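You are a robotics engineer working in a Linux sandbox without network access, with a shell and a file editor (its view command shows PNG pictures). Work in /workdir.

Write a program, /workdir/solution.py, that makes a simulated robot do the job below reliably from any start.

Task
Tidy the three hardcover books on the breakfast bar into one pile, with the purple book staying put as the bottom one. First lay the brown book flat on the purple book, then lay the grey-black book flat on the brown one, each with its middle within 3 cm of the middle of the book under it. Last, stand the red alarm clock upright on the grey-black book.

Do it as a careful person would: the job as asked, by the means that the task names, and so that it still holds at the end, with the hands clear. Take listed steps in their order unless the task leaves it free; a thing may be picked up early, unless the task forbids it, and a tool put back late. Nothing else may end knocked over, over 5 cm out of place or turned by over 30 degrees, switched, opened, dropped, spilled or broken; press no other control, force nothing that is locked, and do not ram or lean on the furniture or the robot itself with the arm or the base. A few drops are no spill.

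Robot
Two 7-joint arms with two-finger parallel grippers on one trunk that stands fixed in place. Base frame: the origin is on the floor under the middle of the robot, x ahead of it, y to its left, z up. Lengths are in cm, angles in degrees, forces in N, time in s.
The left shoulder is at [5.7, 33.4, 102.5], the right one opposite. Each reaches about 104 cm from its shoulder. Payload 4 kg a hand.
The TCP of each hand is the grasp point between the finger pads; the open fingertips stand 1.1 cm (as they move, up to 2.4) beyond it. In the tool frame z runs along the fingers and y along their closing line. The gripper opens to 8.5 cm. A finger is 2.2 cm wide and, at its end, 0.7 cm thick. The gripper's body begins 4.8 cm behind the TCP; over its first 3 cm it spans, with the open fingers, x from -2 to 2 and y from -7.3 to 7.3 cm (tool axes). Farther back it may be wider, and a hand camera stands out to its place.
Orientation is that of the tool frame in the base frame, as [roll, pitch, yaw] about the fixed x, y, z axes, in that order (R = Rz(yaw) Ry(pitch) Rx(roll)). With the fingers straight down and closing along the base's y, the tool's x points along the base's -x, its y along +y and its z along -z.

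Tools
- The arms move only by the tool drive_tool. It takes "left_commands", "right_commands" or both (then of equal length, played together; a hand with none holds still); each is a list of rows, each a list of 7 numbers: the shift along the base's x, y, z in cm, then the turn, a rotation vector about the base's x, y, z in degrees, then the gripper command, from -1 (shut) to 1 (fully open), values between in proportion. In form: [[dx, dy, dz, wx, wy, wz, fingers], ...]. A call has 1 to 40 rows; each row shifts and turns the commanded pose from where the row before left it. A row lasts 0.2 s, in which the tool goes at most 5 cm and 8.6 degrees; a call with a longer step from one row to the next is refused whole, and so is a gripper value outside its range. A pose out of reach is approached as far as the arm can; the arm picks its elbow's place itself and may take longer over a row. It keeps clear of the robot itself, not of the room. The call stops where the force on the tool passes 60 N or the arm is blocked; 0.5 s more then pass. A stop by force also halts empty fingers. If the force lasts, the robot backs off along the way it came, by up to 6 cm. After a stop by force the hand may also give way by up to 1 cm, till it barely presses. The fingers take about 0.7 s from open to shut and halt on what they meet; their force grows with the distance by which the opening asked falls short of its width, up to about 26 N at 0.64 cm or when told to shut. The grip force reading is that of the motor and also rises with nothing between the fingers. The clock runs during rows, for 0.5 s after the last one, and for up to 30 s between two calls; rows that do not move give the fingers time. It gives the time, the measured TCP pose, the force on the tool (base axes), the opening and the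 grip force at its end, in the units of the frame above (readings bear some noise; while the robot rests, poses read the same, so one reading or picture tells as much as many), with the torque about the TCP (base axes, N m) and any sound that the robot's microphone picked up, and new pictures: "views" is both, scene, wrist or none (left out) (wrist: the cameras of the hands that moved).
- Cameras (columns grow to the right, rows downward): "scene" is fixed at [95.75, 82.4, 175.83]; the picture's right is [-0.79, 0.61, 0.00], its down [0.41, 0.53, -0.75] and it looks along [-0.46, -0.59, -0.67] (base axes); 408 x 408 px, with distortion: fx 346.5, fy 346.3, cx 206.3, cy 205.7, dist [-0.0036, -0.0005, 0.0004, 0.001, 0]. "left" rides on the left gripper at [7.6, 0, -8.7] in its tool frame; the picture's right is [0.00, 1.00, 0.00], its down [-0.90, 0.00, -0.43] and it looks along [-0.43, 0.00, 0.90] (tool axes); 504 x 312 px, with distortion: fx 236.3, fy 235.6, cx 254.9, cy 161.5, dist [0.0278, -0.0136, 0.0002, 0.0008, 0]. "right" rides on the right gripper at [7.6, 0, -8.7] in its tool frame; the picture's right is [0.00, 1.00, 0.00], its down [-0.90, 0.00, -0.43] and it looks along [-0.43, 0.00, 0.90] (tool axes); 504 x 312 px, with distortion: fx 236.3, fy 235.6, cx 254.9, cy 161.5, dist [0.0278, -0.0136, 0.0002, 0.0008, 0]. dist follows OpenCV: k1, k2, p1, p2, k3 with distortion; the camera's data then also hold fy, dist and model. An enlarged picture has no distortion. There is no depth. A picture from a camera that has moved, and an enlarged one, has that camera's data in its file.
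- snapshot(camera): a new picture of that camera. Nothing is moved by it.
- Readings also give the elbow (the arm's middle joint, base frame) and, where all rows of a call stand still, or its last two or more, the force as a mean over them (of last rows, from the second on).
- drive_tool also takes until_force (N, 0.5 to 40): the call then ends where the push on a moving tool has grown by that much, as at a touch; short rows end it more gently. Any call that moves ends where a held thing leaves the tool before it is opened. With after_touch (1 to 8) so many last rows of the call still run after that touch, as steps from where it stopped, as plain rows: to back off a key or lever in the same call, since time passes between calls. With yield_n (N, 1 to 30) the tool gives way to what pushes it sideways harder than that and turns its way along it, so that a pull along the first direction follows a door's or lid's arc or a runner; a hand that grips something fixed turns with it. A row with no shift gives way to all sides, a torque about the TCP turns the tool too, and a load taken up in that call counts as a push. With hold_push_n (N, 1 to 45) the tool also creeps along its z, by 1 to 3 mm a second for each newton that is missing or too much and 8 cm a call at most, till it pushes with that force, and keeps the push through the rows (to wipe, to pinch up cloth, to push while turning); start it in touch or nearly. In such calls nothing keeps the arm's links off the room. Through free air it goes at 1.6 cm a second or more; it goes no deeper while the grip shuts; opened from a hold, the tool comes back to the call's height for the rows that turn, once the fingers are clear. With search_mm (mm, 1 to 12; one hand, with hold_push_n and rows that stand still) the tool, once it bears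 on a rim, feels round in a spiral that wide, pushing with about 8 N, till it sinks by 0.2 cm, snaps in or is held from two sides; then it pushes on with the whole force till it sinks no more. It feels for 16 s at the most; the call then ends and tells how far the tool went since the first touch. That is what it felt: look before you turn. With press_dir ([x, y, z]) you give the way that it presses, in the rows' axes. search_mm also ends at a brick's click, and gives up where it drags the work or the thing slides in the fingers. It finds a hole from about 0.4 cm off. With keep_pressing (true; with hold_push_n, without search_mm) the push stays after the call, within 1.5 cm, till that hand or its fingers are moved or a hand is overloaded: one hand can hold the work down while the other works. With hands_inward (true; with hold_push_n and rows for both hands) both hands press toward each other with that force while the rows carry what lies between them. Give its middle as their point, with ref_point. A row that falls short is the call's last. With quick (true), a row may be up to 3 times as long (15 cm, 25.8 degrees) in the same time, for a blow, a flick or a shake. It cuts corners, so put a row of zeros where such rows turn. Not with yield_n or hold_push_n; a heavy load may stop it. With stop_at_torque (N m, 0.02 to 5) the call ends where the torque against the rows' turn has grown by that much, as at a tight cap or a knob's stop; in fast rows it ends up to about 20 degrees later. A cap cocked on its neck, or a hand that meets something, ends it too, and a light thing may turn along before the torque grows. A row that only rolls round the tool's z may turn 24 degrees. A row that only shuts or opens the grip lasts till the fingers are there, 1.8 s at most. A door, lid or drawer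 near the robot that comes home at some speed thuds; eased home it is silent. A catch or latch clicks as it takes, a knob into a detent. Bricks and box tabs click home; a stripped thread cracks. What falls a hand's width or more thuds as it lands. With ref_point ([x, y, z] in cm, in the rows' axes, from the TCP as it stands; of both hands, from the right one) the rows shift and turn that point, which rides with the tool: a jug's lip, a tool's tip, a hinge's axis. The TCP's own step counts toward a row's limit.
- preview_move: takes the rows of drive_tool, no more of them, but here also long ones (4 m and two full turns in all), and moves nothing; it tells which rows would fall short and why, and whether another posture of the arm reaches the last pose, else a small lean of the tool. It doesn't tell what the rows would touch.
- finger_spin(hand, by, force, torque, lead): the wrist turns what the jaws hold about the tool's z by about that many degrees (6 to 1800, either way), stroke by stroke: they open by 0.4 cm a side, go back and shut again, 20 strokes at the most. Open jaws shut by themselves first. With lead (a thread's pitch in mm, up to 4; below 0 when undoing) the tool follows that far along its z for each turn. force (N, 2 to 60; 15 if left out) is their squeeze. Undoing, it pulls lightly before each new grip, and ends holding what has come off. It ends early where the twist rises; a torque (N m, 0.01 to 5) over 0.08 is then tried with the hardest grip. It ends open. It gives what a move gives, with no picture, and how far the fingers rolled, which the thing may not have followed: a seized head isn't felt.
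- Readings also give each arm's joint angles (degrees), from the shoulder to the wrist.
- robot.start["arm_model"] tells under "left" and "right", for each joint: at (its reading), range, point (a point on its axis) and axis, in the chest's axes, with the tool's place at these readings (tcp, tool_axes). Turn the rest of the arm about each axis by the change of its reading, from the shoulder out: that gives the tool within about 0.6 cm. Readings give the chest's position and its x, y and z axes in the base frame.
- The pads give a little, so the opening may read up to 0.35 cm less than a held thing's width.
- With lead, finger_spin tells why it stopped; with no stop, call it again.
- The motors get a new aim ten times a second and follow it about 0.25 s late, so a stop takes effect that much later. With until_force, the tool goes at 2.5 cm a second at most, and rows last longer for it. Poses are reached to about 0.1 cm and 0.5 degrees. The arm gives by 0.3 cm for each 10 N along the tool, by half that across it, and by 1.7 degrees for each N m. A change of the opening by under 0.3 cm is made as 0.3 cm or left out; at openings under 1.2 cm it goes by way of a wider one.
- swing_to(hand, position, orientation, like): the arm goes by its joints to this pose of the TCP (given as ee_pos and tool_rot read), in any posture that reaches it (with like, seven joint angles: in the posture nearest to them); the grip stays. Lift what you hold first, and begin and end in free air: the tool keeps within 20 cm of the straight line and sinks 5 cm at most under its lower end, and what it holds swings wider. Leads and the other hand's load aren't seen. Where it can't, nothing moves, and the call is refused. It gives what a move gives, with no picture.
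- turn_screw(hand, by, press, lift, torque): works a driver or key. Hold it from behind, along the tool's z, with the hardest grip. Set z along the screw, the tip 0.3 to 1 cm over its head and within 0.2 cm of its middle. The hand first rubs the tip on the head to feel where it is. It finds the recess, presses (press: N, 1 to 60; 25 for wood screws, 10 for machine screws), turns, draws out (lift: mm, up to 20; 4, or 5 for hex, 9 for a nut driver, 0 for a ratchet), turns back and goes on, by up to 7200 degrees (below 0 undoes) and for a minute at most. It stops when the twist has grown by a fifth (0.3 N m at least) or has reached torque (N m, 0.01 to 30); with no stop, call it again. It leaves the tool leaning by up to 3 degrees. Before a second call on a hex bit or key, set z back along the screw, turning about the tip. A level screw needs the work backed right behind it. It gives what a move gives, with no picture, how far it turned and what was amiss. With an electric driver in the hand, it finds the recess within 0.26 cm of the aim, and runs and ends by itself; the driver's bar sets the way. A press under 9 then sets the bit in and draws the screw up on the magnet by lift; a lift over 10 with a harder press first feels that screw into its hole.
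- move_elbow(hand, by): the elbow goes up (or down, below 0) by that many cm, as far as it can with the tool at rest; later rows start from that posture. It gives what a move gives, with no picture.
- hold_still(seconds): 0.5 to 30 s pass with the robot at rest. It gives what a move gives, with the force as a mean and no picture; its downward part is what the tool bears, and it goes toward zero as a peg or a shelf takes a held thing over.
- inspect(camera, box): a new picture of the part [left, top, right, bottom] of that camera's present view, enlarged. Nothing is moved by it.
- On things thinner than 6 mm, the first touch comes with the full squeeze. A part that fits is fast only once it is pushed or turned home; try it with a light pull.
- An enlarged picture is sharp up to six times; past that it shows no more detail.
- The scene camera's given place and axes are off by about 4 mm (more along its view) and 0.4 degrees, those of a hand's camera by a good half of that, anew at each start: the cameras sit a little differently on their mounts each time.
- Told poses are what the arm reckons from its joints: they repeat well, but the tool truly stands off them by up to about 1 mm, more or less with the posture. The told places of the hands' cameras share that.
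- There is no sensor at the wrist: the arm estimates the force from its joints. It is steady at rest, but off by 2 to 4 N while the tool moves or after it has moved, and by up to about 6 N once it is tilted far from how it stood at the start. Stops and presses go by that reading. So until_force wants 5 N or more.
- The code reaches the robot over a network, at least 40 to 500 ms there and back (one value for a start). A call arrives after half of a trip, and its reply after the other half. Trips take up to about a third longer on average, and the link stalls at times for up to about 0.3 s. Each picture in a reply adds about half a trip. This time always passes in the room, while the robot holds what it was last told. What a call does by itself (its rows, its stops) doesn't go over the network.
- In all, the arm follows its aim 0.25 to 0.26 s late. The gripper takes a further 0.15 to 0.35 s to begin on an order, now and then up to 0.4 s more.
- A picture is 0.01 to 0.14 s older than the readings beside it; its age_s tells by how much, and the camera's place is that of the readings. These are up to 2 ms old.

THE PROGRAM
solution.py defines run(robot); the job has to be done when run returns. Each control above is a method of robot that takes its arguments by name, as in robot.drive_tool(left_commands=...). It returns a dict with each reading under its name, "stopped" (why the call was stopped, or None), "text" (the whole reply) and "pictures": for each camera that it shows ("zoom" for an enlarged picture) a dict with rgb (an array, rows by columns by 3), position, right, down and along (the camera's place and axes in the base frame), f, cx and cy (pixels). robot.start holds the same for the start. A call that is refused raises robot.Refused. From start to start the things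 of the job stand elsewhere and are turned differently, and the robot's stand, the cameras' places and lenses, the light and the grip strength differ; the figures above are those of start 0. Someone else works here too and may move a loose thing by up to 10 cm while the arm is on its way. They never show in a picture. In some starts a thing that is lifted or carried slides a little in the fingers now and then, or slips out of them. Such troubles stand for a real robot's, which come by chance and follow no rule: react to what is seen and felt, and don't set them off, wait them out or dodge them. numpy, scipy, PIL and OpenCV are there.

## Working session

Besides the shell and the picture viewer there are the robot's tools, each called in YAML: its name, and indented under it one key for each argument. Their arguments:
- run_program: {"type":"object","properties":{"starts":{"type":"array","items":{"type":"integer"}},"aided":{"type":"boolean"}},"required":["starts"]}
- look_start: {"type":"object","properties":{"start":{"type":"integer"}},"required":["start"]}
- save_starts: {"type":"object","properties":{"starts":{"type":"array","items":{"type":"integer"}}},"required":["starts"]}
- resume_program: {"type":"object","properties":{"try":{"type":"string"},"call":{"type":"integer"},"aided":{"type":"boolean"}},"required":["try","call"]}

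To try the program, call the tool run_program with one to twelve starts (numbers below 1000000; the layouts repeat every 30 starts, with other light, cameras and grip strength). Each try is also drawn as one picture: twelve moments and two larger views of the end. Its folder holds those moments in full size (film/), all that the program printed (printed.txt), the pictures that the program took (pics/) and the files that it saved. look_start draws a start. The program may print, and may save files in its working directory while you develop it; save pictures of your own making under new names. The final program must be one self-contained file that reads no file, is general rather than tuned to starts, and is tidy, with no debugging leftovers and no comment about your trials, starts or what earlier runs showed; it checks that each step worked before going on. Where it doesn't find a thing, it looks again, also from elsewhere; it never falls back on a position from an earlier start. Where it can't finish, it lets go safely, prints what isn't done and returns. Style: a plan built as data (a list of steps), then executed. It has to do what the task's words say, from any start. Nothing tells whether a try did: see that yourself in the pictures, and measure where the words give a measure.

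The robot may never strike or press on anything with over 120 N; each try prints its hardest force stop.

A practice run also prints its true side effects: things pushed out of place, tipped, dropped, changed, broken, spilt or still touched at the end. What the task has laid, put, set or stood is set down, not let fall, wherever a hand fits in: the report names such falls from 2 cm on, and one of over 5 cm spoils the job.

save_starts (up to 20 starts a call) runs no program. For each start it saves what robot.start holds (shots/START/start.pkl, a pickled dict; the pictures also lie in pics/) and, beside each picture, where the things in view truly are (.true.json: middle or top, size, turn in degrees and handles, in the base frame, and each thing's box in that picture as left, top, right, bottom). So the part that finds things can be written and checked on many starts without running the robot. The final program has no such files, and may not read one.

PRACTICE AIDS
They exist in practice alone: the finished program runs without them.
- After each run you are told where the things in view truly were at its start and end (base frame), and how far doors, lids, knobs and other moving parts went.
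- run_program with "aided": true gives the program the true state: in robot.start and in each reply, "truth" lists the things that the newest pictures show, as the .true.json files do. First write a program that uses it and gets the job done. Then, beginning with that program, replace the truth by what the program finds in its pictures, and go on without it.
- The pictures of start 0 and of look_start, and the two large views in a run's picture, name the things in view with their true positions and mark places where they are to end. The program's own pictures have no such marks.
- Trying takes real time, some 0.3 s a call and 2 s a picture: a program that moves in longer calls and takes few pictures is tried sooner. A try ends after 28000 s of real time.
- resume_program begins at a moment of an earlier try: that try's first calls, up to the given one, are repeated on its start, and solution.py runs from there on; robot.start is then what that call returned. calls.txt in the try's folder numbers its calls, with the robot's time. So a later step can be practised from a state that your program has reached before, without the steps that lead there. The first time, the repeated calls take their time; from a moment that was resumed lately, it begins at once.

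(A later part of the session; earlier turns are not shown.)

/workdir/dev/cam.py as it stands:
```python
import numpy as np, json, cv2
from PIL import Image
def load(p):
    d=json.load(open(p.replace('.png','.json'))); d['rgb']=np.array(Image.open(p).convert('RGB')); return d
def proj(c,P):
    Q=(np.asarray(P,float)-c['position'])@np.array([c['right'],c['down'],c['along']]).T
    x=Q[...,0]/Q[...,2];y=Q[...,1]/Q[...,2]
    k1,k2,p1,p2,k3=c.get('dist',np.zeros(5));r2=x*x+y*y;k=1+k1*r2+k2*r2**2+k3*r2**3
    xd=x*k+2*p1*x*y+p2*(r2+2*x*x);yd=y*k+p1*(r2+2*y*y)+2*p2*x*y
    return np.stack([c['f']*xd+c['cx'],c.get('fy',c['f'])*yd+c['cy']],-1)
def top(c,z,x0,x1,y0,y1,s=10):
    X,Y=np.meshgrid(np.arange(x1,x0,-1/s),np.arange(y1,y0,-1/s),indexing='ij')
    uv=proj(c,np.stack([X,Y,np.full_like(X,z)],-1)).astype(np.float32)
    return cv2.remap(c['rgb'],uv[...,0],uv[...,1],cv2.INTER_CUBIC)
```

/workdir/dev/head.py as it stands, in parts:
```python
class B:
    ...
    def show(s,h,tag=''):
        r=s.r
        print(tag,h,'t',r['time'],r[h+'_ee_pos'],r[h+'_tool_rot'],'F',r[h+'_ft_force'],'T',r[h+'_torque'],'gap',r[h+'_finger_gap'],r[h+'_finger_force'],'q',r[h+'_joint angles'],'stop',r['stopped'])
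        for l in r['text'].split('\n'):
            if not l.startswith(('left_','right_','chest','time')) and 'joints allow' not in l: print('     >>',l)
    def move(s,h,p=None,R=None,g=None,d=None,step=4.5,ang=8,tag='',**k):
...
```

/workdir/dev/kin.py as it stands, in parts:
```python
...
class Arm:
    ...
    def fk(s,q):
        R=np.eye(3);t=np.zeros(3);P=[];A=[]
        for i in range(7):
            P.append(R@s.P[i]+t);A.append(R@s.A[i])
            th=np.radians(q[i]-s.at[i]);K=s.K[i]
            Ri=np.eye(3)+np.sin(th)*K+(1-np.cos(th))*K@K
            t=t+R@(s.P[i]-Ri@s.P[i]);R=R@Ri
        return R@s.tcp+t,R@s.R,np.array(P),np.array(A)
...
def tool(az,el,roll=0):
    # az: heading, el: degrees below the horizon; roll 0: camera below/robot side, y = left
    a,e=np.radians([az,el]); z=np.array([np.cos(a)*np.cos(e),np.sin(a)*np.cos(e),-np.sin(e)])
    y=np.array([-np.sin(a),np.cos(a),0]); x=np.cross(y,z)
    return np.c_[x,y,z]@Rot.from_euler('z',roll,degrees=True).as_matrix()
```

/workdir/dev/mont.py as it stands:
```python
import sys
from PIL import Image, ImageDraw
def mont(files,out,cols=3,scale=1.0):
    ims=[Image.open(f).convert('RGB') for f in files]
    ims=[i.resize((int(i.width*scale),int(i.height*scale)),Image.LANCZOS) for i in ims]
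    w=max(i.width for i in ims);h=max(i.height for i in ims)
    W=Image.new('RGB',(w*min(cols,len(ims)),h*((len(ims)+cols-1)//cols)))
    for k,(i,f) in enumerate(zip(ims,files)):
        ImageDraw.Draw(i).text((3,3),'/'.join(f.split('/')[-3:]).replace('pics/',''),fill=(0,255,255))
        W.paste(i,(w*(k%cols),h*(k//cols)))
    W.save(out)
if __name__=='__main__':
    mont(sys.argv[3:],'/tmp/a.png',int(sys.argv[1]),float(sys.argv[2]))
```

```bash
cd /workdir; cat runs/006_start0/printed.txt | cut -c1-210 | sed 's/), (.*//'
```

```text
 right t 2.4 [34.76, -14.17, 118.9] [179.9, 0.0, 90.0] F [-0.4, -2.0, -0.9] T [0.32, -0.22, -0.08] gap 8.53 0.0 q [43.1, 4.4, 11.4, 75.7, -0.8, 99.9, 58.0] stop None
 right t 4.3 [51.98, 10.0, 114.9] [135.5, 0.0, 94.8] F [-0.9, -3.0, 0.1] T [0.31, 0.0, 0.46] gap 8.53 0.1 q [63.6, 23.3, 6.8, 74.4, 37.7, 58.7, 23.6] stop None
 right t 6.4 [53.96, 33.95, 105.01] [89.8, 0.0, 105.3] F [-2.8, -4.5, 1.9] T [-0.09, 0.38, 1.09] gap 8.53 0.0 q [93.8, 66.6, 47.7, 68.2, 79.0, 37.9, -44.3] stop None
 right t 8.8 [58.05, 45.05, 89.88] [89.7, 0.2, 115.0] F [-2.8, -3.0, 1.4] T [0.04, 0.15, 0.86] gap 0.0 19.8 q [80.1, 89.0, 43.2, 34.7, 76.9, 37.7, -41.4] stop None
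 right t 10.6 [57.97, 49.85, 89.83] [90.0, 0.1, 118.6] F [-2.2, -2.4, 1.3] T [-0.18, 0.38, 0.57] gap 0.0 19.6 q [70.6, 98.6, 34.0, 2.1, 67.6, 41.8, -15.4] stop None
     >> right hand out of reach, approached as far as the arm can: row 2 (row 2: joint 4 at its end (1 is at the shoulder); short by 2.2 cm and 1.0 degrees)
edge right t 11.8 [58.72, 49.68, 89.87] [90.1, 0.1, 118.8] F [-2.8, -1.7, 1.1] T [-0.14, 0.12, 0.39] gap 0.0 20.4 q [69.9, 98.6, 35.8, 1.8, 65.7, 41.0, -15.3] stop None
     >> right hand out of reach, approached as far as the arm can: row 3 (row 3: joint 4 at its end (1 is at the shoulder); short by 0.5 cm and 0.0 degrees)
 right t 14.2 [58.47, 49.79, 89.88] [90.1, 0.1, 118.9] F [-3.6, -2.2, 1.5] T [0.02, 0.11, 0.45] gap 0.0 19.6 q [70.5, 98.2, 37.8, 3.0, 64.2, 40.8, -16.0] stop None
     >> right hand out of reach, approached as far as the arm can: row 1 (row 1: joint 4 at its end (1 is at the shoulder); short by 2.6 cm and 0.0 degrees)
 right t 16.4 [55.98, 34.52, 93.23] [90.2, -0.3, 105.5] F [-1.3, -0.8, 1.9] T [0.05, 0.32, 0.47] gap 0.0 19.7 q [91.6, 80.1, 49.8, 63.2, 77.1, 37.5, -53.6] stop None
freelift right t 17.3 [56.04, 34.49, 94.21] [90.2, -0.3, 105.4] F [-1.8, -1.8, 1.1] T [0.09, 0.22, 0.58] gap 0.0 19.7 q [91.6, 79.1, 49.7, 63.5, 77.1, 37.3, -52.8] stop None
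freelift right t 18.3 [55.97, 34.52, 95.17] [90.2, -0.3, 105.4] F [-1.6, -3.0, 1.2] T [0.05, 0.24, 0.73] gap 0.0 19.7 q [91.7, 78.1, 49.7, 63.8, 77.1, 37.2, -51.9] stop None
 right t 19.6 [56.01, 34.48, 93.17] [90.0, -0.2, 105.2] F [-1.8, -2.4, 1.0] T [-0.01, 0.2, 0.81] gap 5.55 0.1 q [91.4, 80.3, 49.4, 62.7, 76.7, 38.1, -53.0] stop None
 right t 21.7 [63.28, 34.05, 93.15] [90.0, -0.2, 105.2] F [-3.3, -3.6, 1.9] T [-0.08, 0.11, 0.86] gap 5.55 0.1 q [83.2, 82.3, 50.2, 55.3, 78.0, 34.6, -51.8] stop None
grip right t 23.5 [63.27, 34.02, 93.25] [90.0, -0.2, 105.2] F [-2.7, -3.7, 0.6] T [-0.04, -0.07, 0.86] gap 0.0 20.5 q [83.2, 82.2, 50.2, 55.4, 78.0, 34.5, -51.8] stop None
    truth [([76.5, 32.0, 93.2], -91.0, 90, [91.5, 94.9]
lift right t 24.4 [63.27, 34.03, 94.18] [90.1, -0.2, 105.2] F [-1.1, -3.6, -0.1] T [0.03, -0.27, 0.73] gap 0.0 21.1 q [83.3, 81.1, 50.2, 55.8, 78.1, 34.2, -51.1] stop None
    truth [([76.5, 32.0, 93.2], -91.0, 90, [91.5, 94.9]
lift right t 25.4 [63.28, 34.03, 95.26] [90.0, -0.2, 105.2] F [-2.4, -2.6, 0.7] T [0.0, 0.0, 0.57] gap 0.0 21.4 q [83.4, 80.1, 50.1, 56.2, 78.1, 33.9, -50.3] stop None
    truth [([76.5, 32.0, 93.2], -91.0, 90, [91.5, 94.9]
lift right t 26.4 [63.3, 34.02, 96.14] [90.0, -0.1, 105.2] F [-2.1, -0.7, 0.1] T [0.02, -0.08, 0.39] gap 0.0 20.9 q [83.4, 79.1, 50.1, 56.6, 78.1, 33.6, -49.7] stop None
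    truth [([76.5, 32.0, 93.2], -91.0, 90, [91.5, 94.9]
lift right t 28.2 [63.27, 34.03, 99.14] [90.1, -0.1, 105.2] F [-3.3, -3.1, -0.2] T [-0.02, -0.05, 0.66] gap 0.0 20.6 q [83.5, 76.0, 49.8, 57.3, 78.0, 32.9, -47.0] stop None
    truth [([76.5, 32.0, 93.2], -91.0, 90, [91.5, 94.9]
 right t 33.8 [63.28, 34.03, 99.17] [90.0, -0.2, 105.2] F [-3.4, -3.2, -0.4] T [-0.01, -0.09, 0.67] gap 0.0 21.2 q [83.5, 76.0, 49.8, 57.3, 78.0, 32.9, -47.0] stop None
 right t 34.5 [63.27, 34.02, 99.28] [90.0, -0.1, 105.2] F [-2.6, -3.3, 0.0] T [-0.03, -0.05, 0.76] gap 0.0 21.3 q [83.5, 75.9, 49.8, 57.3, 78.0, 32.9, -46.9] stop None
    truth [([76.5, 32.0, 93.2], -91.0, 90, [91.5, 94.9]
```

```bash
cd /workdir; python3 dev/mont.py 6 0.8 runs/006_start0/film/*.png runs/005_start0/film/*.png; cat runs/006_start0/calls.txt | tr '\n' ';'
```

```text
1 2.4 s drive_tool;2 4.3 s drive_tool;3 6.4 s drive_tool;4 8.8 s drive_tool;5 10.6 s drive_tool;6 11.8 s drive_tool;7 14.2 s drive_tool;8 16.4 s drive_tool;9 17.3 s drive_tool;10 18.3 s drive_tool;11 19.6 s drive_tool;12 21.7 s drive_tool;13 23.5 s drive_tool;14 24.4 s drive_tool;15 25.4 s drive_tool;16 26.4 s drive_tool;17 28.2 s drive_tool;18 33.8 s hold_still;19 34.5 s drive_tool;
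```

View /tmp/a.png

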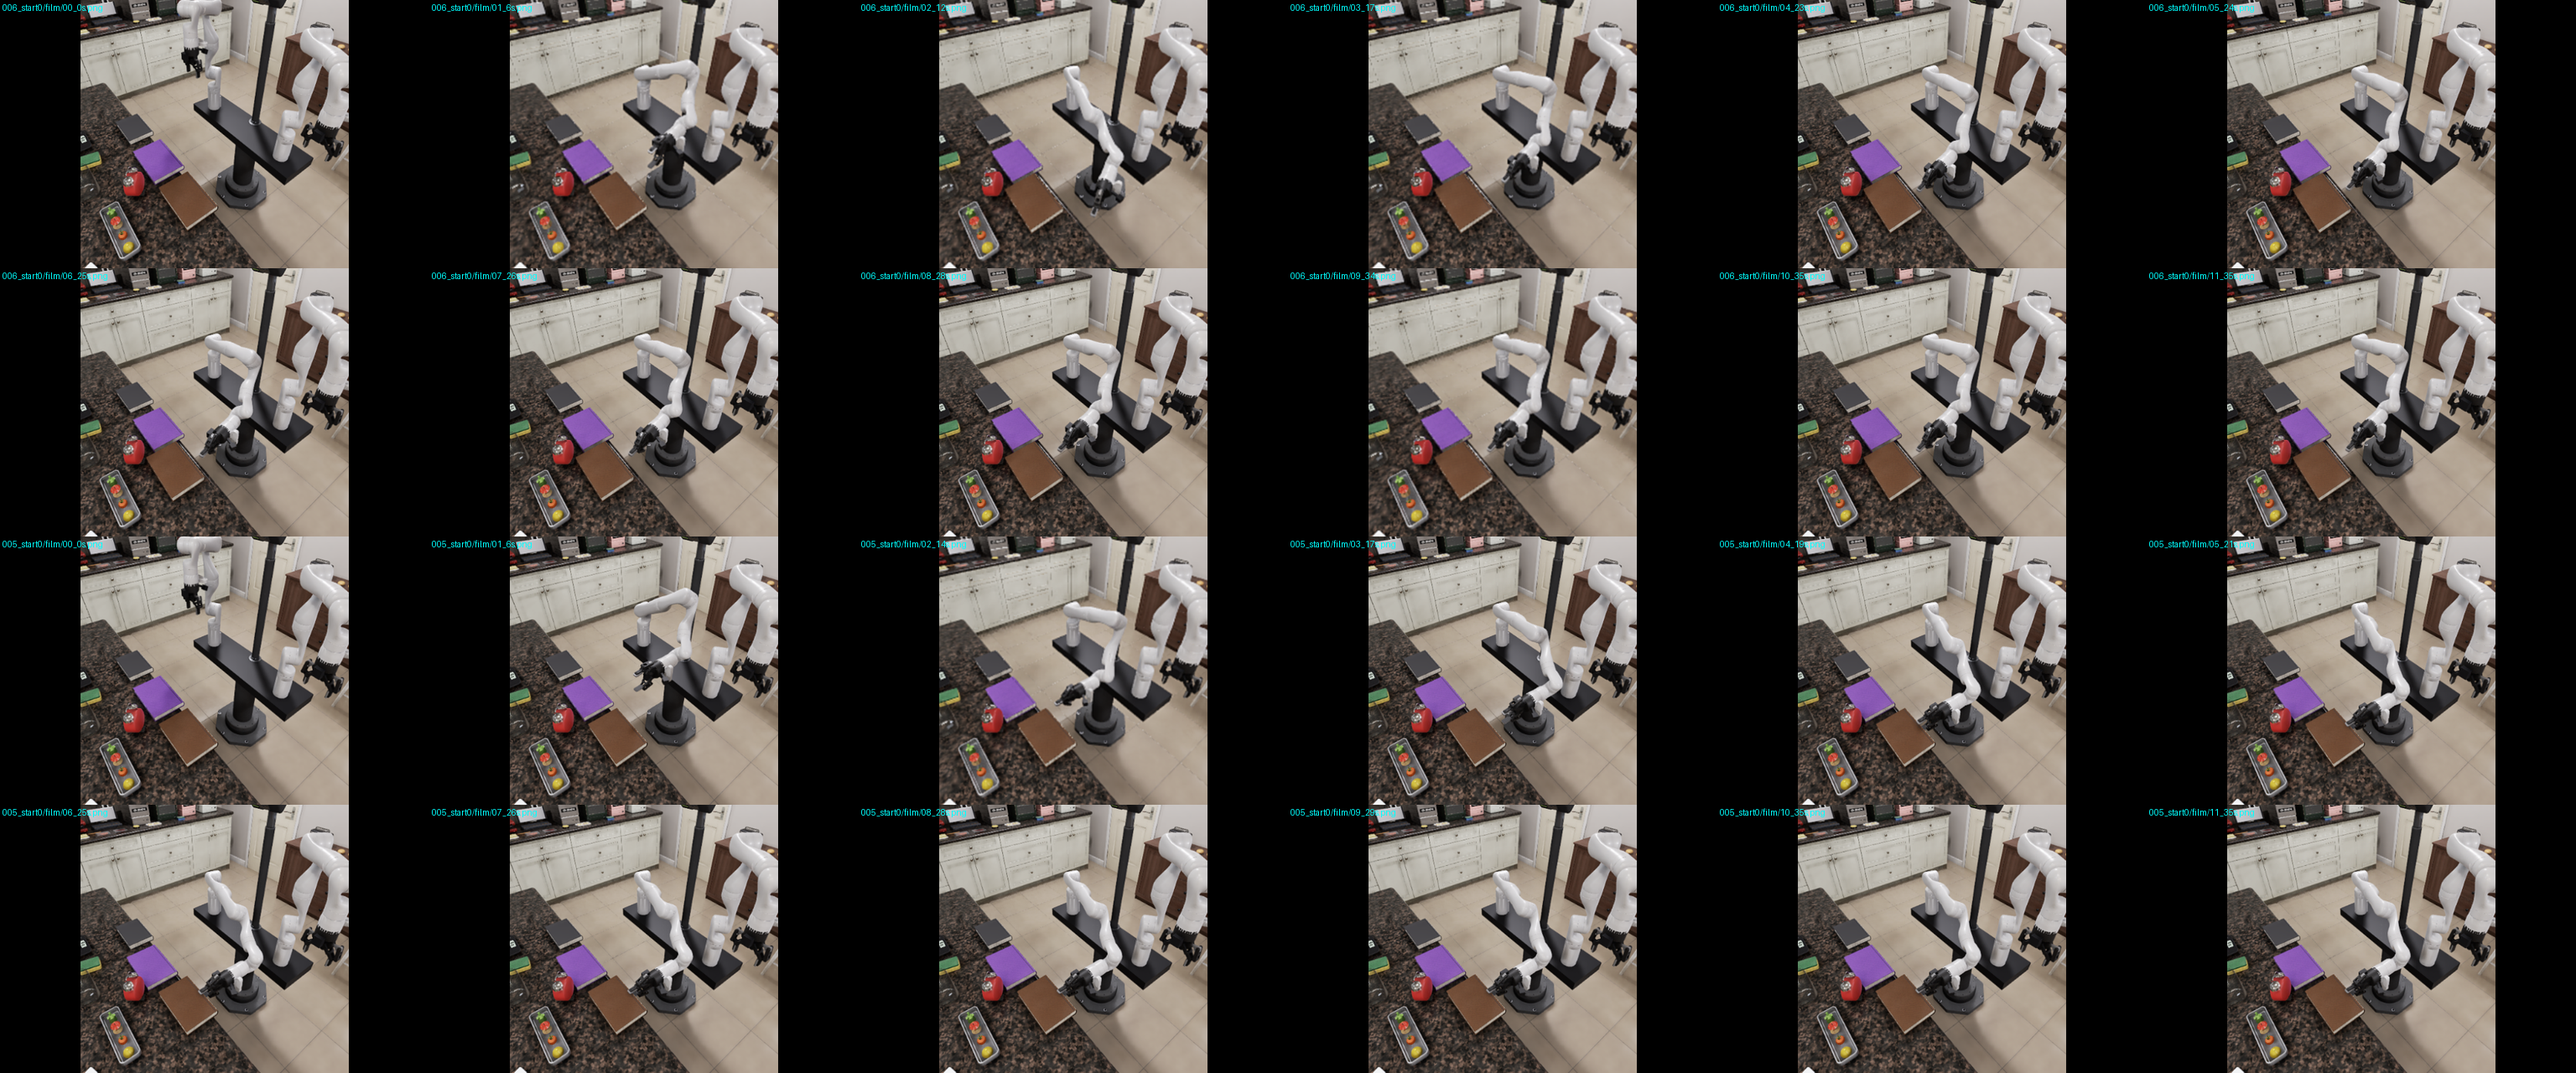

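```bash
cd /workdir; python3 - <<'E'
s=open('dev/kin.py').read()
s=s.replace("Rot.from_euler('z',roll,degrees=True)","Rot.from_euler('z',roll+180,degrees=True)").replace("roll 0: camera below/robot side, y = left","roll 0: camera on top; -90: camera to the left")
open('dev/kin.py','w').write(s)
E
cat >> dev/head.py <<'E'
    def look(s):
        r=s.robot.snapshot(camera='scene'); out={}
        for t in r['truth']:
            if t['name']=='alarm clock': out['clock']=t
            if t['name']=='book': out[{220:'brown',228:'purple',200:'grey'}[round(max(t['size'])*10)]]=t
        print('   look',{k:(t['centre'],t.get('tilt'),t['foot_top_z']) for k,t in out.items()})
        return {k:np.array(t['centre']) for k,t in out.items()}
E
cat > dev/e1.py <<'E'
def run(robot):
    b=B(robot)
    o=b.look()
    h='left'
    b.move(h,R=tool(0,90,90),ang=20);b.move(h,R=tool(0,90,0),ang=20)
    b.move(h,[56,30,124],tool(0,60),views='wrist')
    h='right'
    b.move(h,R=tool(0,90,-90),ang=20)
    b.move(h,[52,10,115],tool(5,45,-90))
    b.move(h,[54,34,105],tool(15,0,-90))
    b.move(h,[56,34.5,93.2],g=0.3)
    o=b.look()
    c=o['brown']
    if c[0]>72.2:
        h='left'
        b.move(h,c+[9,0,12],tool(0,50),views='both')
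        b.move(h,c+[9,0,0.3],step=1,views='both')
        b.move(h,[71.8+7.5+0.5,c[1],93.5],step=0.5,views='both')
        b.move(h,d=[1,0,0]);b.move(h,d=[0,0,12])
        b.move(h,[56,30,124],tool(0,60),views='wrist')
        h='right'
        c=b.look()['brown']
    b.move(h,[56,c[1]-2,93.2])
    b.move(h,[63.4,c[1]-0.3,93.2],step=1)
    b.move(h,g=-1,tag='grip')
    for i in range(3):
        b.move(h,d=[0,0,1],step=0.5,tag='lift');b.look()
    b.move(h,d=[0,0,3],step=0.5,tag='lift');b.look()
    b.r=robot.hold_still(seconds=5);b.show(h);b.look()
    b.move(h,d=[0,0,0.1],views='both')
    robot.snapshot(camera='left')
E
cat dev/kin.py dev/head.py dev/e1.py > solution.py
```

```text
(no output)
```

run_program:
  starts: [0]
  aided: true

```text
start 0: the program ran to its end; ended at 30 s after 24 calls; force stops 0; side effects: book is still touched; picture: runs/007_start0/film.png
truly, at the start (base frame, cm): book middle [71.8, 34.5, 93.2], turned -46.0 degrees; book middle [71.5, 7.6, 93.0], turned 0.0 degrees; book middle [71.0, -22.0, 93.1], turned 0.0 degrees; alarm clock middle [87.0, 17.7, 99.1], turned 49.0 degrees
truly, at the end (base frame, cm): book middle [71.9, 34.6, 99.2], turned -162.0 degrees; book middle [71.5, 7.6, 93.0], turned 0.0 degrees; book middle [71.0, -22.0, 93.1], turned 0.0 degrees; alarm clock middle [87.0, 17.7, 99.1], turned 49.0 degrees; carrot top middle [99.0, 32.6, 93.6], turned -90.0 degrees; lemon end middle [99.0, 37.8, 93.1], turned -90.0 degrees; scrap dish middle [99.0, 30.0, 93.0], turned -90.0 degrees; apple core middle [99.0, 27.4, 94.4], turned -90.0 degrees; broccoli stalk middle [99.0, 22.0, 93.9], turned -90.0 degrees
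.4] T [0.03, 0.48, 0.54] gap 5.52 0.0 q [82.1, 81.8, 47.3, 54.4, 80.5, 36.5, -51.7] stop None
grip right t 18.7 [63.42, 34.2, 93.12] [89.9, 0.0, 104.9] F [-2.6, -1.9, 1.8] T [0.19, 0.28, 0.59] gap 3.35 25.8 q [81.9, 81.7, 46.9, 54.1, 80.1, 36.7, -51.0] stop None
lift right t 19.8 [63.43, 34.22, 94.17] [90.1, -0.1, 105.1] F [-1.1, -2.7, -6.0] T [0.1, 0.8, 0.63] gap 3.35 25.9 q [82.0, 80.4, 46.9, 54.7, 80.2, 36.0, -50.4] stop None
   look {'brown': ([71.9, 34.6, 94.0], 90, [92.2, 95.9]), 'purple': ([71.5, 7.6, 93.0], 90, [91.5, 94.4]), 'grey': ([71.0, -22.0, 93.1], 90, [91.5, 94.7]), 'clock': ([87.0, 17.7, 99.1], 4, [91.3, 107.0])}
lift right t 20.9 [63.4, 34.19, 95.14] [89.8, -0.1, 105.1] F [-1.9, -3.1, -7.5] T [0.07, 0.86, 0.45] gap 3.35 26.2 q [82.2, 79.7, 47.2, 55.3, 80.5, 35.8, -50.3] stop None
   look {'brown': ([71.9, 34.6, 95.1], 90, [93.3, 96.9]), 'purple': ([71.5, 7.6, 93.0], 90, [91.5, 94.4]), 'grey': ([71.0, -22.0, 93.1], 90, [91.5, 94.7]), 'clock': ([87.0, 17.7, 99.1], 4, [91.3, 107.0])}
lift right t 21.9 [63.42, 34.19, 96.17] [89.8, -0.2, 105.1] F [-2.0, -4.0, -7.6] T [0.02, 0.6, 0.72] gap 3.35 26.3 q [82.3, 78.6, 47.2, 55.7, 80.5, 35.5, -49.6] stop None
   look {'brown': ([71.9, 34.6, 96.1], 90, [94.3, 97.9]), 'purple': ([71.5, 7.6, 93.0], 90, [91.5, 94.4]), 'grey': ([71.0, -22.0, 93.1], 90, [91.5, 94.7]), 'clock': ([87.0, 17.7, 99.1], 4, [91.3, 107.0])}
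lift right t 23.7 [63.38, 34.2, 99.13] [89.9, 0.1, 105.1] F [-0.4, -3.7, -8.5] T [0.12, 0.62, 0.9] gap 3.35 25.9 q [82.4, 75.6, 46.9, 56.5, 80.4, 34.7, -46.8] stop None
   look {'brown': ([71.9, 34.6, 99.1], 90, [97.2, 101.0]), 'purple': ([71.5, 7.6, 93.0], 90, [91.5, 94.4]), 'grey': ([71.0, -22.0, 93.1], 90, [91.5, 94.7]), 'clock': ([87.0, 17.7, 99.1], 4, [91.3, 107.0])}
 right t 29.3 [63.43, 34.17, 99.16] [89.8, 0.1, 105.1] F [-1.0, -3.7, -8.0] T [0.08, 0.67, 0.87] gap 3.35 25.6 q [82.4, 75.6, 47.0, 56.5, 80.4, 34.7, -46.9] stop None
   look {'brown': ([71.9, 34.6, 99.1], 90, [97.3, 101.0]), 'purple': ([71.5, 7.6, 93.0], 90, [91.5, 94.4]), 'grey': ([71.0, -22.0, 93.1], 90, [91.5, 94.7]), 'clock': ([87.0, 17.7, 99.1], 4, [91.3, 107.0])}
 right t 30.1 [63.4, 34.17, 99.25] [89.8, 0.1, 105.1] F [-0.7, -3.7, -7.6] T [0.08, 0.72, 0.88] gap 3.35 25.5 q [82.4, 75.4, 47.0, 56.6, 80.4, 34.7, -46.8] stop None
    truth [([71.9, 34.6, 99.2], -162.0, 90, [97.3, 101.1]), ([71.5, 7.6, 93.0], 0.0, 90, [91.5, 94.4]), ([71.0, -22.0, 93.1], 0.0, 90, [91.5, 94.7]), ([87.0, 17.7, 99.1], 49.0, 4, [91.3, 107.0])]
```

```bash
cd /workdir; cat runs/007_start0/printed.txt | grep -v truth | cut -c1-200 | sed "s/'grey.*//"
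```

```text
   look {'brown': ([71.8, 34.5, 93.2], 90, [91.5, 94.9]), 'purple': ([71.5, 7.6, 93.0], 90, [91.5, 94.4]), 
 left t 3.8 [28.83, 59.51, 114.76] [-180.0, 0.4, -89.8] F [-0.2, 1.0, 0.3] T [-0.15, 0.05, 0.14] gap 8.53 0.1 q [11.8, 35.5, 113.5, 84.6, -34.0, 107.5, -175.6] stop None
 left t 4.7 [28.7, 59.54, 114.62] [-179.9, 0.3, -77.3] F [0.7, 0.7, 0.5] T [-0.11, 0.19, 0.17] gap 8.53 0.0 q [3.9, 45.9, 123.9, 84.8, -42.3, 117.3, -175.3] stop None
     >> left hand out of reach, approached as far as the arm can: row 1 (row 1: joint 6, 7 at its end (1 is at the shoulder); short by 0.1 cm and 5.0 degrees)
 left t 5.4 [28.7, 59.41, 114.6] [-179.9, 0.1, -77.3] F [1.0, 1.2, -0.1] T [-0.21, 0.21, 0.08] gap 8.53 0.0 q [4.0, 45.8, 124.0, 84.9, -42.2, 117.4, -175.3] stop None
     >> left hand out of reach, approached as far as the arm can: row 1 (row 1: joint 6, 7 at its end (1 is at the shoulder); short by 3.7 cm and 7.0 degrees)
 right t 7.8 [34.78, -14.2, 118.87] [179.9, 0.0, 89.8] F [-0.9, 0.4, 0.2] T [0.13, 0.01, -0.05] gap 8.53 0.1 q [43.2, 4.4, 11.5, 75.8, -0.8, 99.8, 57.9] stop None
 right t 9.7 [52.03, 10.04, 115.03] [135.4, 0.1, 95.0] F [-3.2, -3.4, -1.0] T [0.35, -0.24, 0.54] gap 8.53 0.0 q [63.6, 23.3, 6.9, 74.2, 37.6, 58.7, 23.9] stop None
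 right t 11.8 [53.99, 33.95, 104.99] [90.0, 0.1, 105.0] F [-2.6, -3.0, 0.8] T [0.11, 0.1, 0.67] gap 8.53 0.1 q [93.5, 66.5, 47.1, 67.8, 78.6, 38.4, -43.4] stop None
 right t 12.9 [56.0, 34.5, 93.25] [89.7, 0.0, 105.1] F [-3.7, -2.3, 1.6] T [0.04, 0.05, 0.64] gap 5.52 0.0 q [90.6, 79.6, 47.0, 62.5, 79.4, 40.0, -53.5] stop None
   look {'brown': ([71.8, 34.5, 93.2], 90, [91.5, 94.9]), 'purple': ([71.5, 7.6, 93.0], 90, [91.5, 94.4]), 
 right t 13.9 [55.97, 32.52, 93.2] [89.7, 0.0, 105.1] F [-3.8, -1.7, 1.1] T [0.19, 0.14, 0.58] gap 5.52 0.0 q [92.3, 79.0, 49.1, 68.2, 82.5, 38.0, -59.3] stop None
 right t 16.1 [63.41, 34.15, 93.12] [89.8, 0.0, 105.1] F [-2.7, -1.3, 2.4] T [0.03, 0.48, 0.54] gap 5.52 0.0 q [82.1, 81.8, 47.3, 54.4, 80.5, 36.5, -51.7] stop None
grip right t 18.7 [63.42, 34.2, 93.12] [89.9, 0.0, 104.9] F [-2.6, -1.9, 1.8] T [0.19, 0.28, 0.59] gap 3.35 25.8 q [81.9, 81.7, 46.9, 54.1, 80.1, 36.7, -51.0] stop None
lift right t 19.8 [63.43, 34.22, 94.17] [90.1, -0.1, 105.1] F [-1.1, -2.7, -6.0] T [0.1, 0.8, 0.63] gap 3.35 25.9 q [82.0, 80.4, 46.9, 54.7, 80.2, 36.0, -50.4] stop None
   look {'brown': ([71.9, 34.6, 94.0], 90, [92.2, 95.9]), 'purple': ([71.5, 7.6, 93.0], 90, [91.5, 94.4]), 
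lift right t 20.9 [63.4, 34.19, 95.14] [89.8, -0.1, 105.1] F [-1.9, -3.1, -7.5] T [0.07, 0.86, 0.45] gap 3.35 26.2 q [82.2, 79.7, 47.2, 55.3, 80.5, 35.8, -50.3] stop None
   look {'brown': ([71.9, 34.6, 95.1], 90, [93.3, 96.9]), 'purple': ([71.5, 7.6, 93.0], 90, [91.5, 94.4]), 
lift right t 21.9 [63.42, 34.19, 96.17] [89.8, -0.2, 105.1] F [-2.0, -4.0, -7.6] T [0.02, 0.6, 0.72] gap 3.35 26.3 q [82.3, 78.6, 47.2, 55.7, 80.5, 35.5, -49.6] stop None
   look {'brown': ([71.9, 34.6, 96.1], 90, [94.3, 97.9]), 'purple': ([71.5, 7.6, 93.0], 90, [91.5, 94.4]), 
lift right t 23.7 [63.38, 34.2, 99.13] [89.9, 0.1, 105.1] F [-0.4, -3.7, -8.5] T [0.12, 0.62, 0.9] gap 3.35 25.9 q [82.4, 75.6, 46.9, 56.5, 80.4, 34.7, -46.8] stop None
   look {'brown': ([71.9, 34.6, 99.1], 90, [97.2, 101.0]), 'purple': ([71.5, 7.6, 93.0], 90, [91.5, 94.4]), 
 right t 29.3 [63.43, 34.17, 99.16] [89.8, 0.1, 105.1] F [-1.0, -3.7, -8.0] T [0.08, 0.67, 0.87] gap 3.35 25.6 q [82.4, 75.6, 47.0, 56.5, 80.4, 34.7, -46.9] stop None
   look {'brown': ([71.9, 34.6, 99.1], 90, [97.3, 101.0]), 'purple': ([71.5, 7.6, 93.0], 90, [91.5, 94.4]), 
 right t 30.1 [63.4, 34.17, 99.25] [89.8, 0.1, 105.1] F [-0.7, -3.7, -7.6] T [0.08, 0.72, 0.88] gap 3.35 25.5 q [82.4, 75.4, 47.0, 56.6, 80.4, 34.7, -46.8] stop None
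```

```bash
cd /workdir; cat >> dev/head.py <<'E'
    def unroll(s,h):
        a=Arm(s.robot.start,h); q=s.r[h+'_joint angles']; t,T,P,A=a.fk(q)
        w=-np.sign(q[6])*A[6]*180
        s.r=s.robot.drive_tool(**{h+'_commands':[[0,0,0,*map(float,w/22),1]]*22}); s.show(h,'unroll')
    def aim(s,h,target,az,el,dist,roll=0,**k):
        # camera looks at target from dist
        R=tool(az,el,roll); c=np.array(target)-dist*(R@[-.43+.25,0,.9+.12]); s.move(h,c-R@[7.6,0,-8.7],R,**k)
E
cat > dev/e1.py <<'E'
def run(robot):
    b=B(robot)
    o=b.look(); c=o['clock']
    b.unroll('left');b.unroll('right')
    h='left'
    b.move(h,[56,30,124],tool(0,60),views='wrist')
    b.aim(h,c,-5,45,28,views='wrist')
    robot.inspect(camera='left',box=[150,30,350,200])
    b.aim(h,c,-5,5,28,views='wrist')
    robot.inspect(camera='left',box=[150,30,350,200])
    b.move(h,[56,30,124],tool(0,60))
    b.move(h,[40,55,124],tool(0,60))
    h='right'
    b.move(h,[56,-20,124],tool(0,60),views='wrist')
    b.aim(h,c,60,15,25,views='wrist')
    robot.inspect(camera='right',box=[150,30,350,200])
    R=tool(64,25); ctr=np.array([c[0],c[1],97.3])
    b.move(h,ctr-R[:,2]*12,R,views='both')
    b.move(h,ctr-R[:,2]*2.5,R,step=1,views='both')
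    b.move(h,g=-1,views='both',tag='grip')
    b.move(h,d=[0,0,3],step=1,views='both',tag='lift')
E
cat dev/kin.py dev/head.py dev/e1.py > solution.py
```

```text
(no output)
```

run_program:
  starts: [1]
  aided: true

```text
start 1: the program ran to its end; ended at 39 s after 17 calls; force stops 0; side effects: alarm clock is still touched; picture: runs/008_start1/film.png
truly, at the start (base frame, cm): book middle [66.8, 29.5, 93.2], turned -46.0 degrees; book middle [66.5, 2.6, 93.0], turned 0.0 degrees; book middle [66.0, -27.0, 93.1], turned 0.0 degrees; alarm clock middle [85.5, 11.0, 99.1], turned 89.0 degrees
truly, at the end (base frame, cm): book middle [66.8, 29.5, 93.2], turned -46.0 degrees; book middle [66.5, 2.6, 93.0], turned 0.0 degrees; book middle [66.0, -27.0, 93.1], turned 0.0 degrees; alarm clock middle [86.4, 12.3, 101.4], turned 63.0 degrees; broccoli stalk middle [94.0, 17.0, 93.9], turned -90.0 degrees; measuring jug middle [99.0, -2.3, 98.5], turned -90.0 degrees; apple core middle [94.0, 22.4, 94.4], turned -90.0 degrees; scrap dish middle [94.0, 25.0, 93.0], turned -90.0 degrees; carrot top middle [94.0, 27.6, 93.6], turned -90.0 degrees; lemon end middle [94.0, 32.8, 93.1], turned -90.0 degrees; sponge middle [93.0, -17.0, 93.1]; dishwasher tablet middle [106.5, 32.0, 92.3], turned -70.0 degrees; dishwasher tablet middle [106.5, 37.0, 92.3], turned -80.0 degrees; dishwasher tablet middle [106.5, 42.0, 92.3], turned -90.0 degrees; sponge middle [114.0, 37.3, 93.1]; kitchen faucet tap lever middle [119.3, -18.1, 98.4], turned to -0.0 degrees (shut 0.0, open 40.0)
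truly, parts that move: kitchen faucet tap lever turns from 0 (shut) to 40 (open) degrees: -0 at the start, -0 to -0 on the way, -0 at the end
1 [55.96, 30.01, 123.93] [179.8, -30.1, 0.0] F [-0.7, -1.4, -0.1] T [0.11, -0.1, 0.3] gap 8.51 0.1 q [59.2, 7.1, 65.0, 74.8, -9.0, 72.1, 4.4] stop None
 left t 26.1 [39.95, 54.9, 123.96] [179.8, -30.3, -0.1] F [-2.0, -1.3, 1.0] T [0.08, -0.15, 0.19] gap 8.51 0.1 q [53.4, -27.3, 61.2, 82.9, 18.0, 79.8, 13.3] stop None
 right t 27.7 [56.09, -20.07, 124.03] [179.7, -29.7, 0.1] F [0.3, -0.1, 0.1] T [0.01, 0.15, 0.02] gap 8.51 0.0 q [35.3, 8.6, 18.8, 69.1, 6.2, 74.3, -17.5] stop None
    truth [([66.8, 29.5, 93.2], -46.0, 90, [91.5, 94.9]), ([66.5, 2.6, 93.0], 0.0, 90, [91.5, 94.4]), ([66.0, -27.0, 93.1], 0.0, 90, [91.5, 94.7]), ([85.5, 11.0, 99.1], 89.0, 4, [91.3, 107.0])]
 right t 31.0 [76.96, -3.74, 100.39] [-179.4, -75.3, 59.4] F [-2.5, 2.4, -0.4] T [0.08, 0.15, -0.46] gap 8.51 0.0 q [-26.9, 72.2, -70.1, 79.4, -22.3, 13.2, 93.9] stop None
    truth [([66.8, 29.5, 93.2], -46.0, 90, [91.5, 94.9]), ([66.5, 2.6, 93.0], 0.0, 90, [91.5, 94.4]), ([66.0, -27.0, 93.1], 0.0, 90, [91.5, 94.7]), ([85.5, 11.0, 99.1], 89.0, 4, [91.3, 107.0])]
 right t 32.2 [80.75, 1.23, 102.34] [-179.5, -65.1, 63.7] F [-1.8, 3.3, -0.6] T [-0.05, 0.04, -0.2] gap 8.51 0.1 q [-10.0, 62.7, -49.6, 56.9, -20.8, 33.4, 76.0] stop None
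    truth [([66.8, 29.5, 93.2], -46.0, 90, [91.5, 94.9]), ([66.5, 2.6, 93.0], 0.0, 90, [91.5, 94.4]), ([66.0, -27.0, 93.1], 0.0, 90, [91.5, 94.7]), ([85.5, 11.0, 99.1], 89.0, 4, [91.3, 107.0])]
 right t 35.0 [84.53, 8.93, 98.4] [179.3, -65.2, 64.5] F [-3.2, 3.7, 0.0] T [-0.17, -0.01, -0.64] gap 8.51 0.0 q [2.1, 70.7, -45.1, 40.9, -18.8, 34.7, 72.6] stop None
    truth [([66.8, 29.5, 93.2], -46.0, 90, [91.5, 94.9]), ([66.5, 2.6, 93.0], 0.0, 90, [91.5, 94.4]), ([66.0, -27.0, 93.1], 0.0, 90, [91.5, 94.7]), ([85.5, 11.0, 99.1], 89.0, 4, [91.3, 107.0])]
grip right t 37.3 [84.5, 8.95, 98.45] [179.9, -65.3, 64.2] F [-3.4, 3.1, 2.2] T [0.0, 0.09, -0.38] gap 5.51 18.7 q [2.1, 70.9, -45.2, 40.5, -18.9, 35.2, 72.6] stop None
    truth [([66.8, 29.5, 93.2], -46.0, 90, [91.5, 94.9]), ([66.5, 2.6, 93.0], 0.0, 90, [91.5, 94.4]), ([66.0, -27.0, 93.1], 0.0, 90, [91.5, 94.7]), ([85.9, 12.1, 99.1], 72.0, 4, [91.3, 107.0])]
lift right t 39.1 [84.52, 8.9, 101.33] [179.7, -65.0, 64.2] F [-1.8, 4.4, -3.7] T [-0.1, 0.04, -0.38] gap 5.13 19.0 q [3.0, 68.6, -43.5, 38.5, -18.4, 37.8, 69.2] stop None
    truth [([66.8, 29.5, 93.2], -46.0, 90, [91.5, 94.9]), ([66.5, 2.6, 93.0], 0.0, 90, [91.5, 94.4]), ([66.0, -27.0, 93.1], 0.0, 90, [91.5, 94.7]), ([86.4, 12.3, 101.4], 63.0, 8, [93.0, 109.7])]
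```

```bash
cd /workdir; cat runs/008_start1/printed.txt | sed 's/truth.*94.7\]),//' | cut -c1-200 ; python3 dev/mont.py 4 1 $(ls runs/008_start1/pics/*.png | grep -v scene| tail -n +3)
```

```text
   look {'brown': ([66.8, 29.5, 93.2], 90, [91.5, 94.9]), 'purple': ([66.5, 2.6, 93.0], 90, [91.5, 94.4]), 'grey': ([66.0, -27.0, 93.1], 90, [91.5, 94.7]), 'clock': ([85.5, 11.0, 99.1], 4, [91.3, 107.
unroll left t 5.1 [30.44, 58.11, 118.66] [179.8, 0.4, -0.1] F [-0.6, 0.1, -1.8] T [-0.04, -0.12, 0.02] gap 8.51 0.0 q [-39.5, 5.7, 7.5, 74.7, -0.6, 100.1, 47.0] stop None
unroll right t 10.1 [35.77, -11.66, 120.04] [-179.7, 0.0, -0.1] F [-1.5, 0.2, 0.9] T [0.0, -0.07, -0.09] gap 8.51 0.1 q [42.7, 7.8, 9.3, 69.7, -1.6, 102.4, -33.9] stop None
 left t 13.3 [55.88, 30.16, 124.07] [-179.9, -30.4, -0.1] F [-2.1, -0.1, 0.5] T [-0.04, -0.29, -0.01] gap 8.51 0.1 q [-9.1, 5.5, -15.7, 73.0, 4.8, 71.5, -6.4] stop None
     ([85.5, 11.0, 99.1], 89.0, 4, [91.3, 107.0])]
 left t 16.1 [69.78, 12.32, 111.28] [-180.0, -44.9, -5.1] F [-1.8, -1.5, 1.1] T [0.06, -0.1, 0.22] gap 8.51 0.2 q [13.6, 22.9, -15.4, 83.0, 35.6, 36.4, -42.2] stop None
     ([85.5, 11.0, 99.1], 89.0, 4, [91.3, 107.0])]
 left t 20.0 [65.61, 12.71, 98.31] [178.0, -84.9, -2.7] F [-4.8, -2.5, 1.8] T [0.05, -0.01, 0.48] gap 8.51 0.0 q [73.1, 64.6, 63.3, 128.9, -14.0, -57.1, -50.3] stop None
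     ([85.5, 11.0, 99.1], 89.0, 4, [91.3, 107.0])]
 left t 24.1 [55.96, 30.01, 123.93] [179.8, -30.1, 0.0] F [-0.7, -1.4, -0.1] T [0.11, -0.1, 0.3] gap 8.51 0.1 q [59.2, 7.1, 65.0, 74.8, -9.0, 72.1, 4.4] stop None
 left t 26.1 [39.95, 54.9, 123.96] [179.8, -30.3, -0.1] F [-2.0, -1.3, 1.0] T [0.08, -0.15, 0.19] gap 8.51 0.1 q [53.4, -27.3, 61.2, 82.9, 18.0, 79.8, 13.3] stop None
 right t 27.7 [56.09, -20.07, 124.03] [179.7, -29.7, 0.1] F [0.3, -0.1, 0.1] T [0.01, 0.15, 0.02] gap 8.51 0.0 q [35.3, 8.6, 18.8, 69.1, 6.2, 74.3, -17.5] stop None
     ([85.5, 11.0, 99.1], 89.0, 4, [91.3, 107.0])]
 right t 31.0 [76.96, -3.74, 100.39] [-179.4, -75.3, 59.4] F [-2.5, 2.4, -0.4] T [0.08, 0.15, -0.46] gap 8.51 0.0 q [-26.9, 72.2, -70.1, 79.4, -22.3, 13.2, 93.9] stop None
     ([85.5, 11.0, 99.1], 89.0, 4, [91.3, 107.0])]
 right t 32.2 [80.75, 1.23, 102.34] [-179.5, -65.1, 63.7] F [-1.8, 3.3, -0.6] T [-0.05, 0.04, -0.2] gap 8.51 0.1 q [-10.0, 62.7, -49.6, 56.9, -20.8, 33.4, 76.0] stop None
     ([85.5, 11.0, 99.1], 89.0, 4, [91.3, 107.0])]
 right t 35.0 [84.53, 8.93, 98.4] [179.3, -65.2, 64.5] F [-3.2, 3.7, 0.0] T [-0.17, -0.01, -0.64] gap 8.51 0.0 q [2.1, 70.7, -45.1, 40.9, -18.8, 34.7, 72.6] stop None
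     ([85.5, 11.0, 99.1], 89.0, 4, [91.3, 107.0])]
grip right t 37.3 [84.5, 8.95, 98.45] [179.9, -65.3, 64.2] F [-3.4, 3.1, 2.2] T [0.0, 0.09, -0.38] gap 5.51 18.7 q [2.1, 70.9, -45.2, 40.5, -18.9, 35.2, 72.6] stop None
     ([85.9, 12.1, 99.1], 72.0, 4, [91.3, 107.0])]
lift right t 39.1 [84.52, 8.9, 101.33] [179.7, -65.0, 64.2] F [-1.8, 4.4, -3.7] T [-0.1, 0.04, -0.38] gap 5.13 19.0 q [3.0, 68.6, -43.5, 38.5, -18.4, 37.8, 69.2] stop None
     ([86.4, 12.3, 101.4], 63.0, 8, [93.0, 109.7])]
```

View /tmp/a.png

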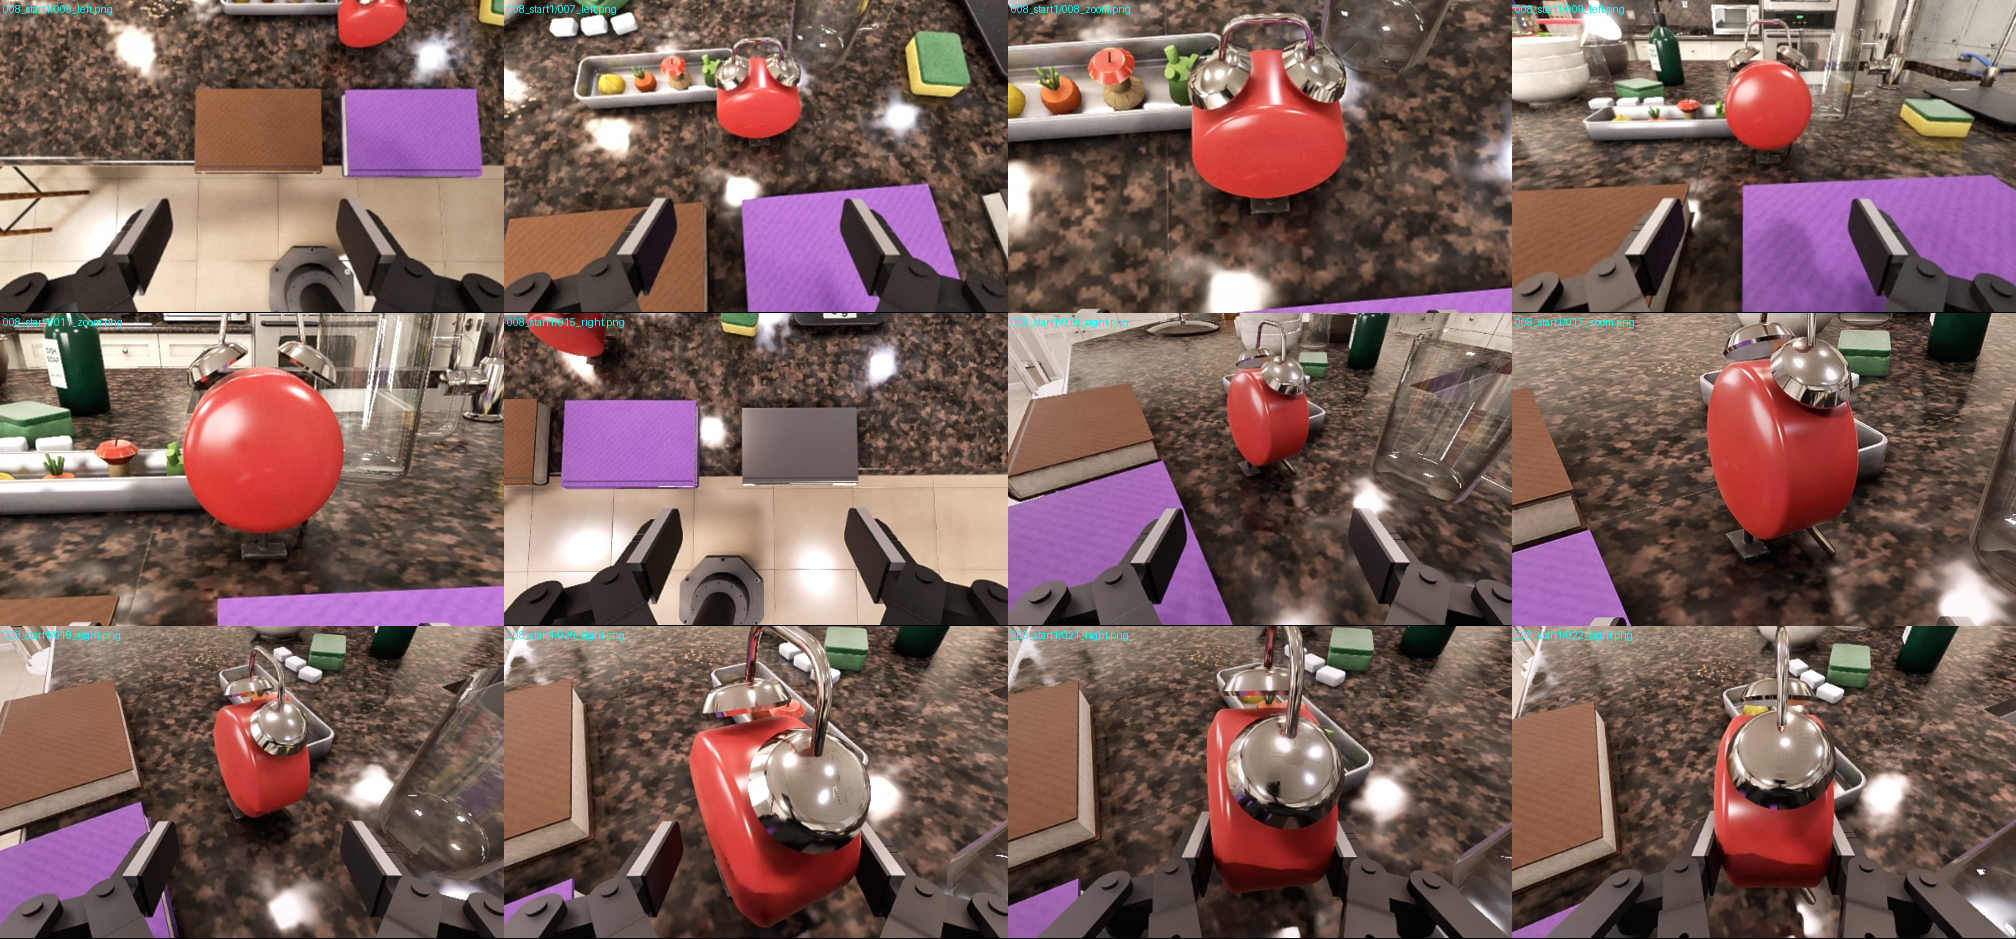

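```bash
cd /workdir/dev; python3 - <<'E'
from cam import *
out=[]
def plane(c,o,u,s=30):
    V,U=np.meshgrid(np.arange(109,90,-1/s),np.arange(-7,7,1/s),indexing='ij')
    P=np.stack([o[0]+U*u[0],o[1]+U*u[1],V],-1)
    uv=proj(c,P).astype(np.float32)
    im=cv2.remap(c['rgb'],uv[...,0],uv[...,1],cv2.INTER_CUBIC)
    for z in range(91,109):
        cv2.line(im,(0,(109-z)*s),(20,(109-z)*s),(0,255,0));cv2.putText(im,str(z),(22,(109-z)*s+5),0,0.4,(0,255,0))
        for k in range(-6,7): cv2.circle(im,((k+7)*s,(109-z)*s),1,(0,255,0),-1)
    return im
p='../runs/008_start1/pics/'
for f in('011_zoom','009_left','008_zoom'): out.append(plane(load(p+f+'.png'),(85.5,11),(0.017,-1)))
out.append(plane(load('../runs/004_start0/pics/010_zoom.png'),(87,17.7),(0.755,-0.656)))
Image.fromarray(np.hstack(out)).save('/tmp/a.png')
E
```

```text
(no output)
```

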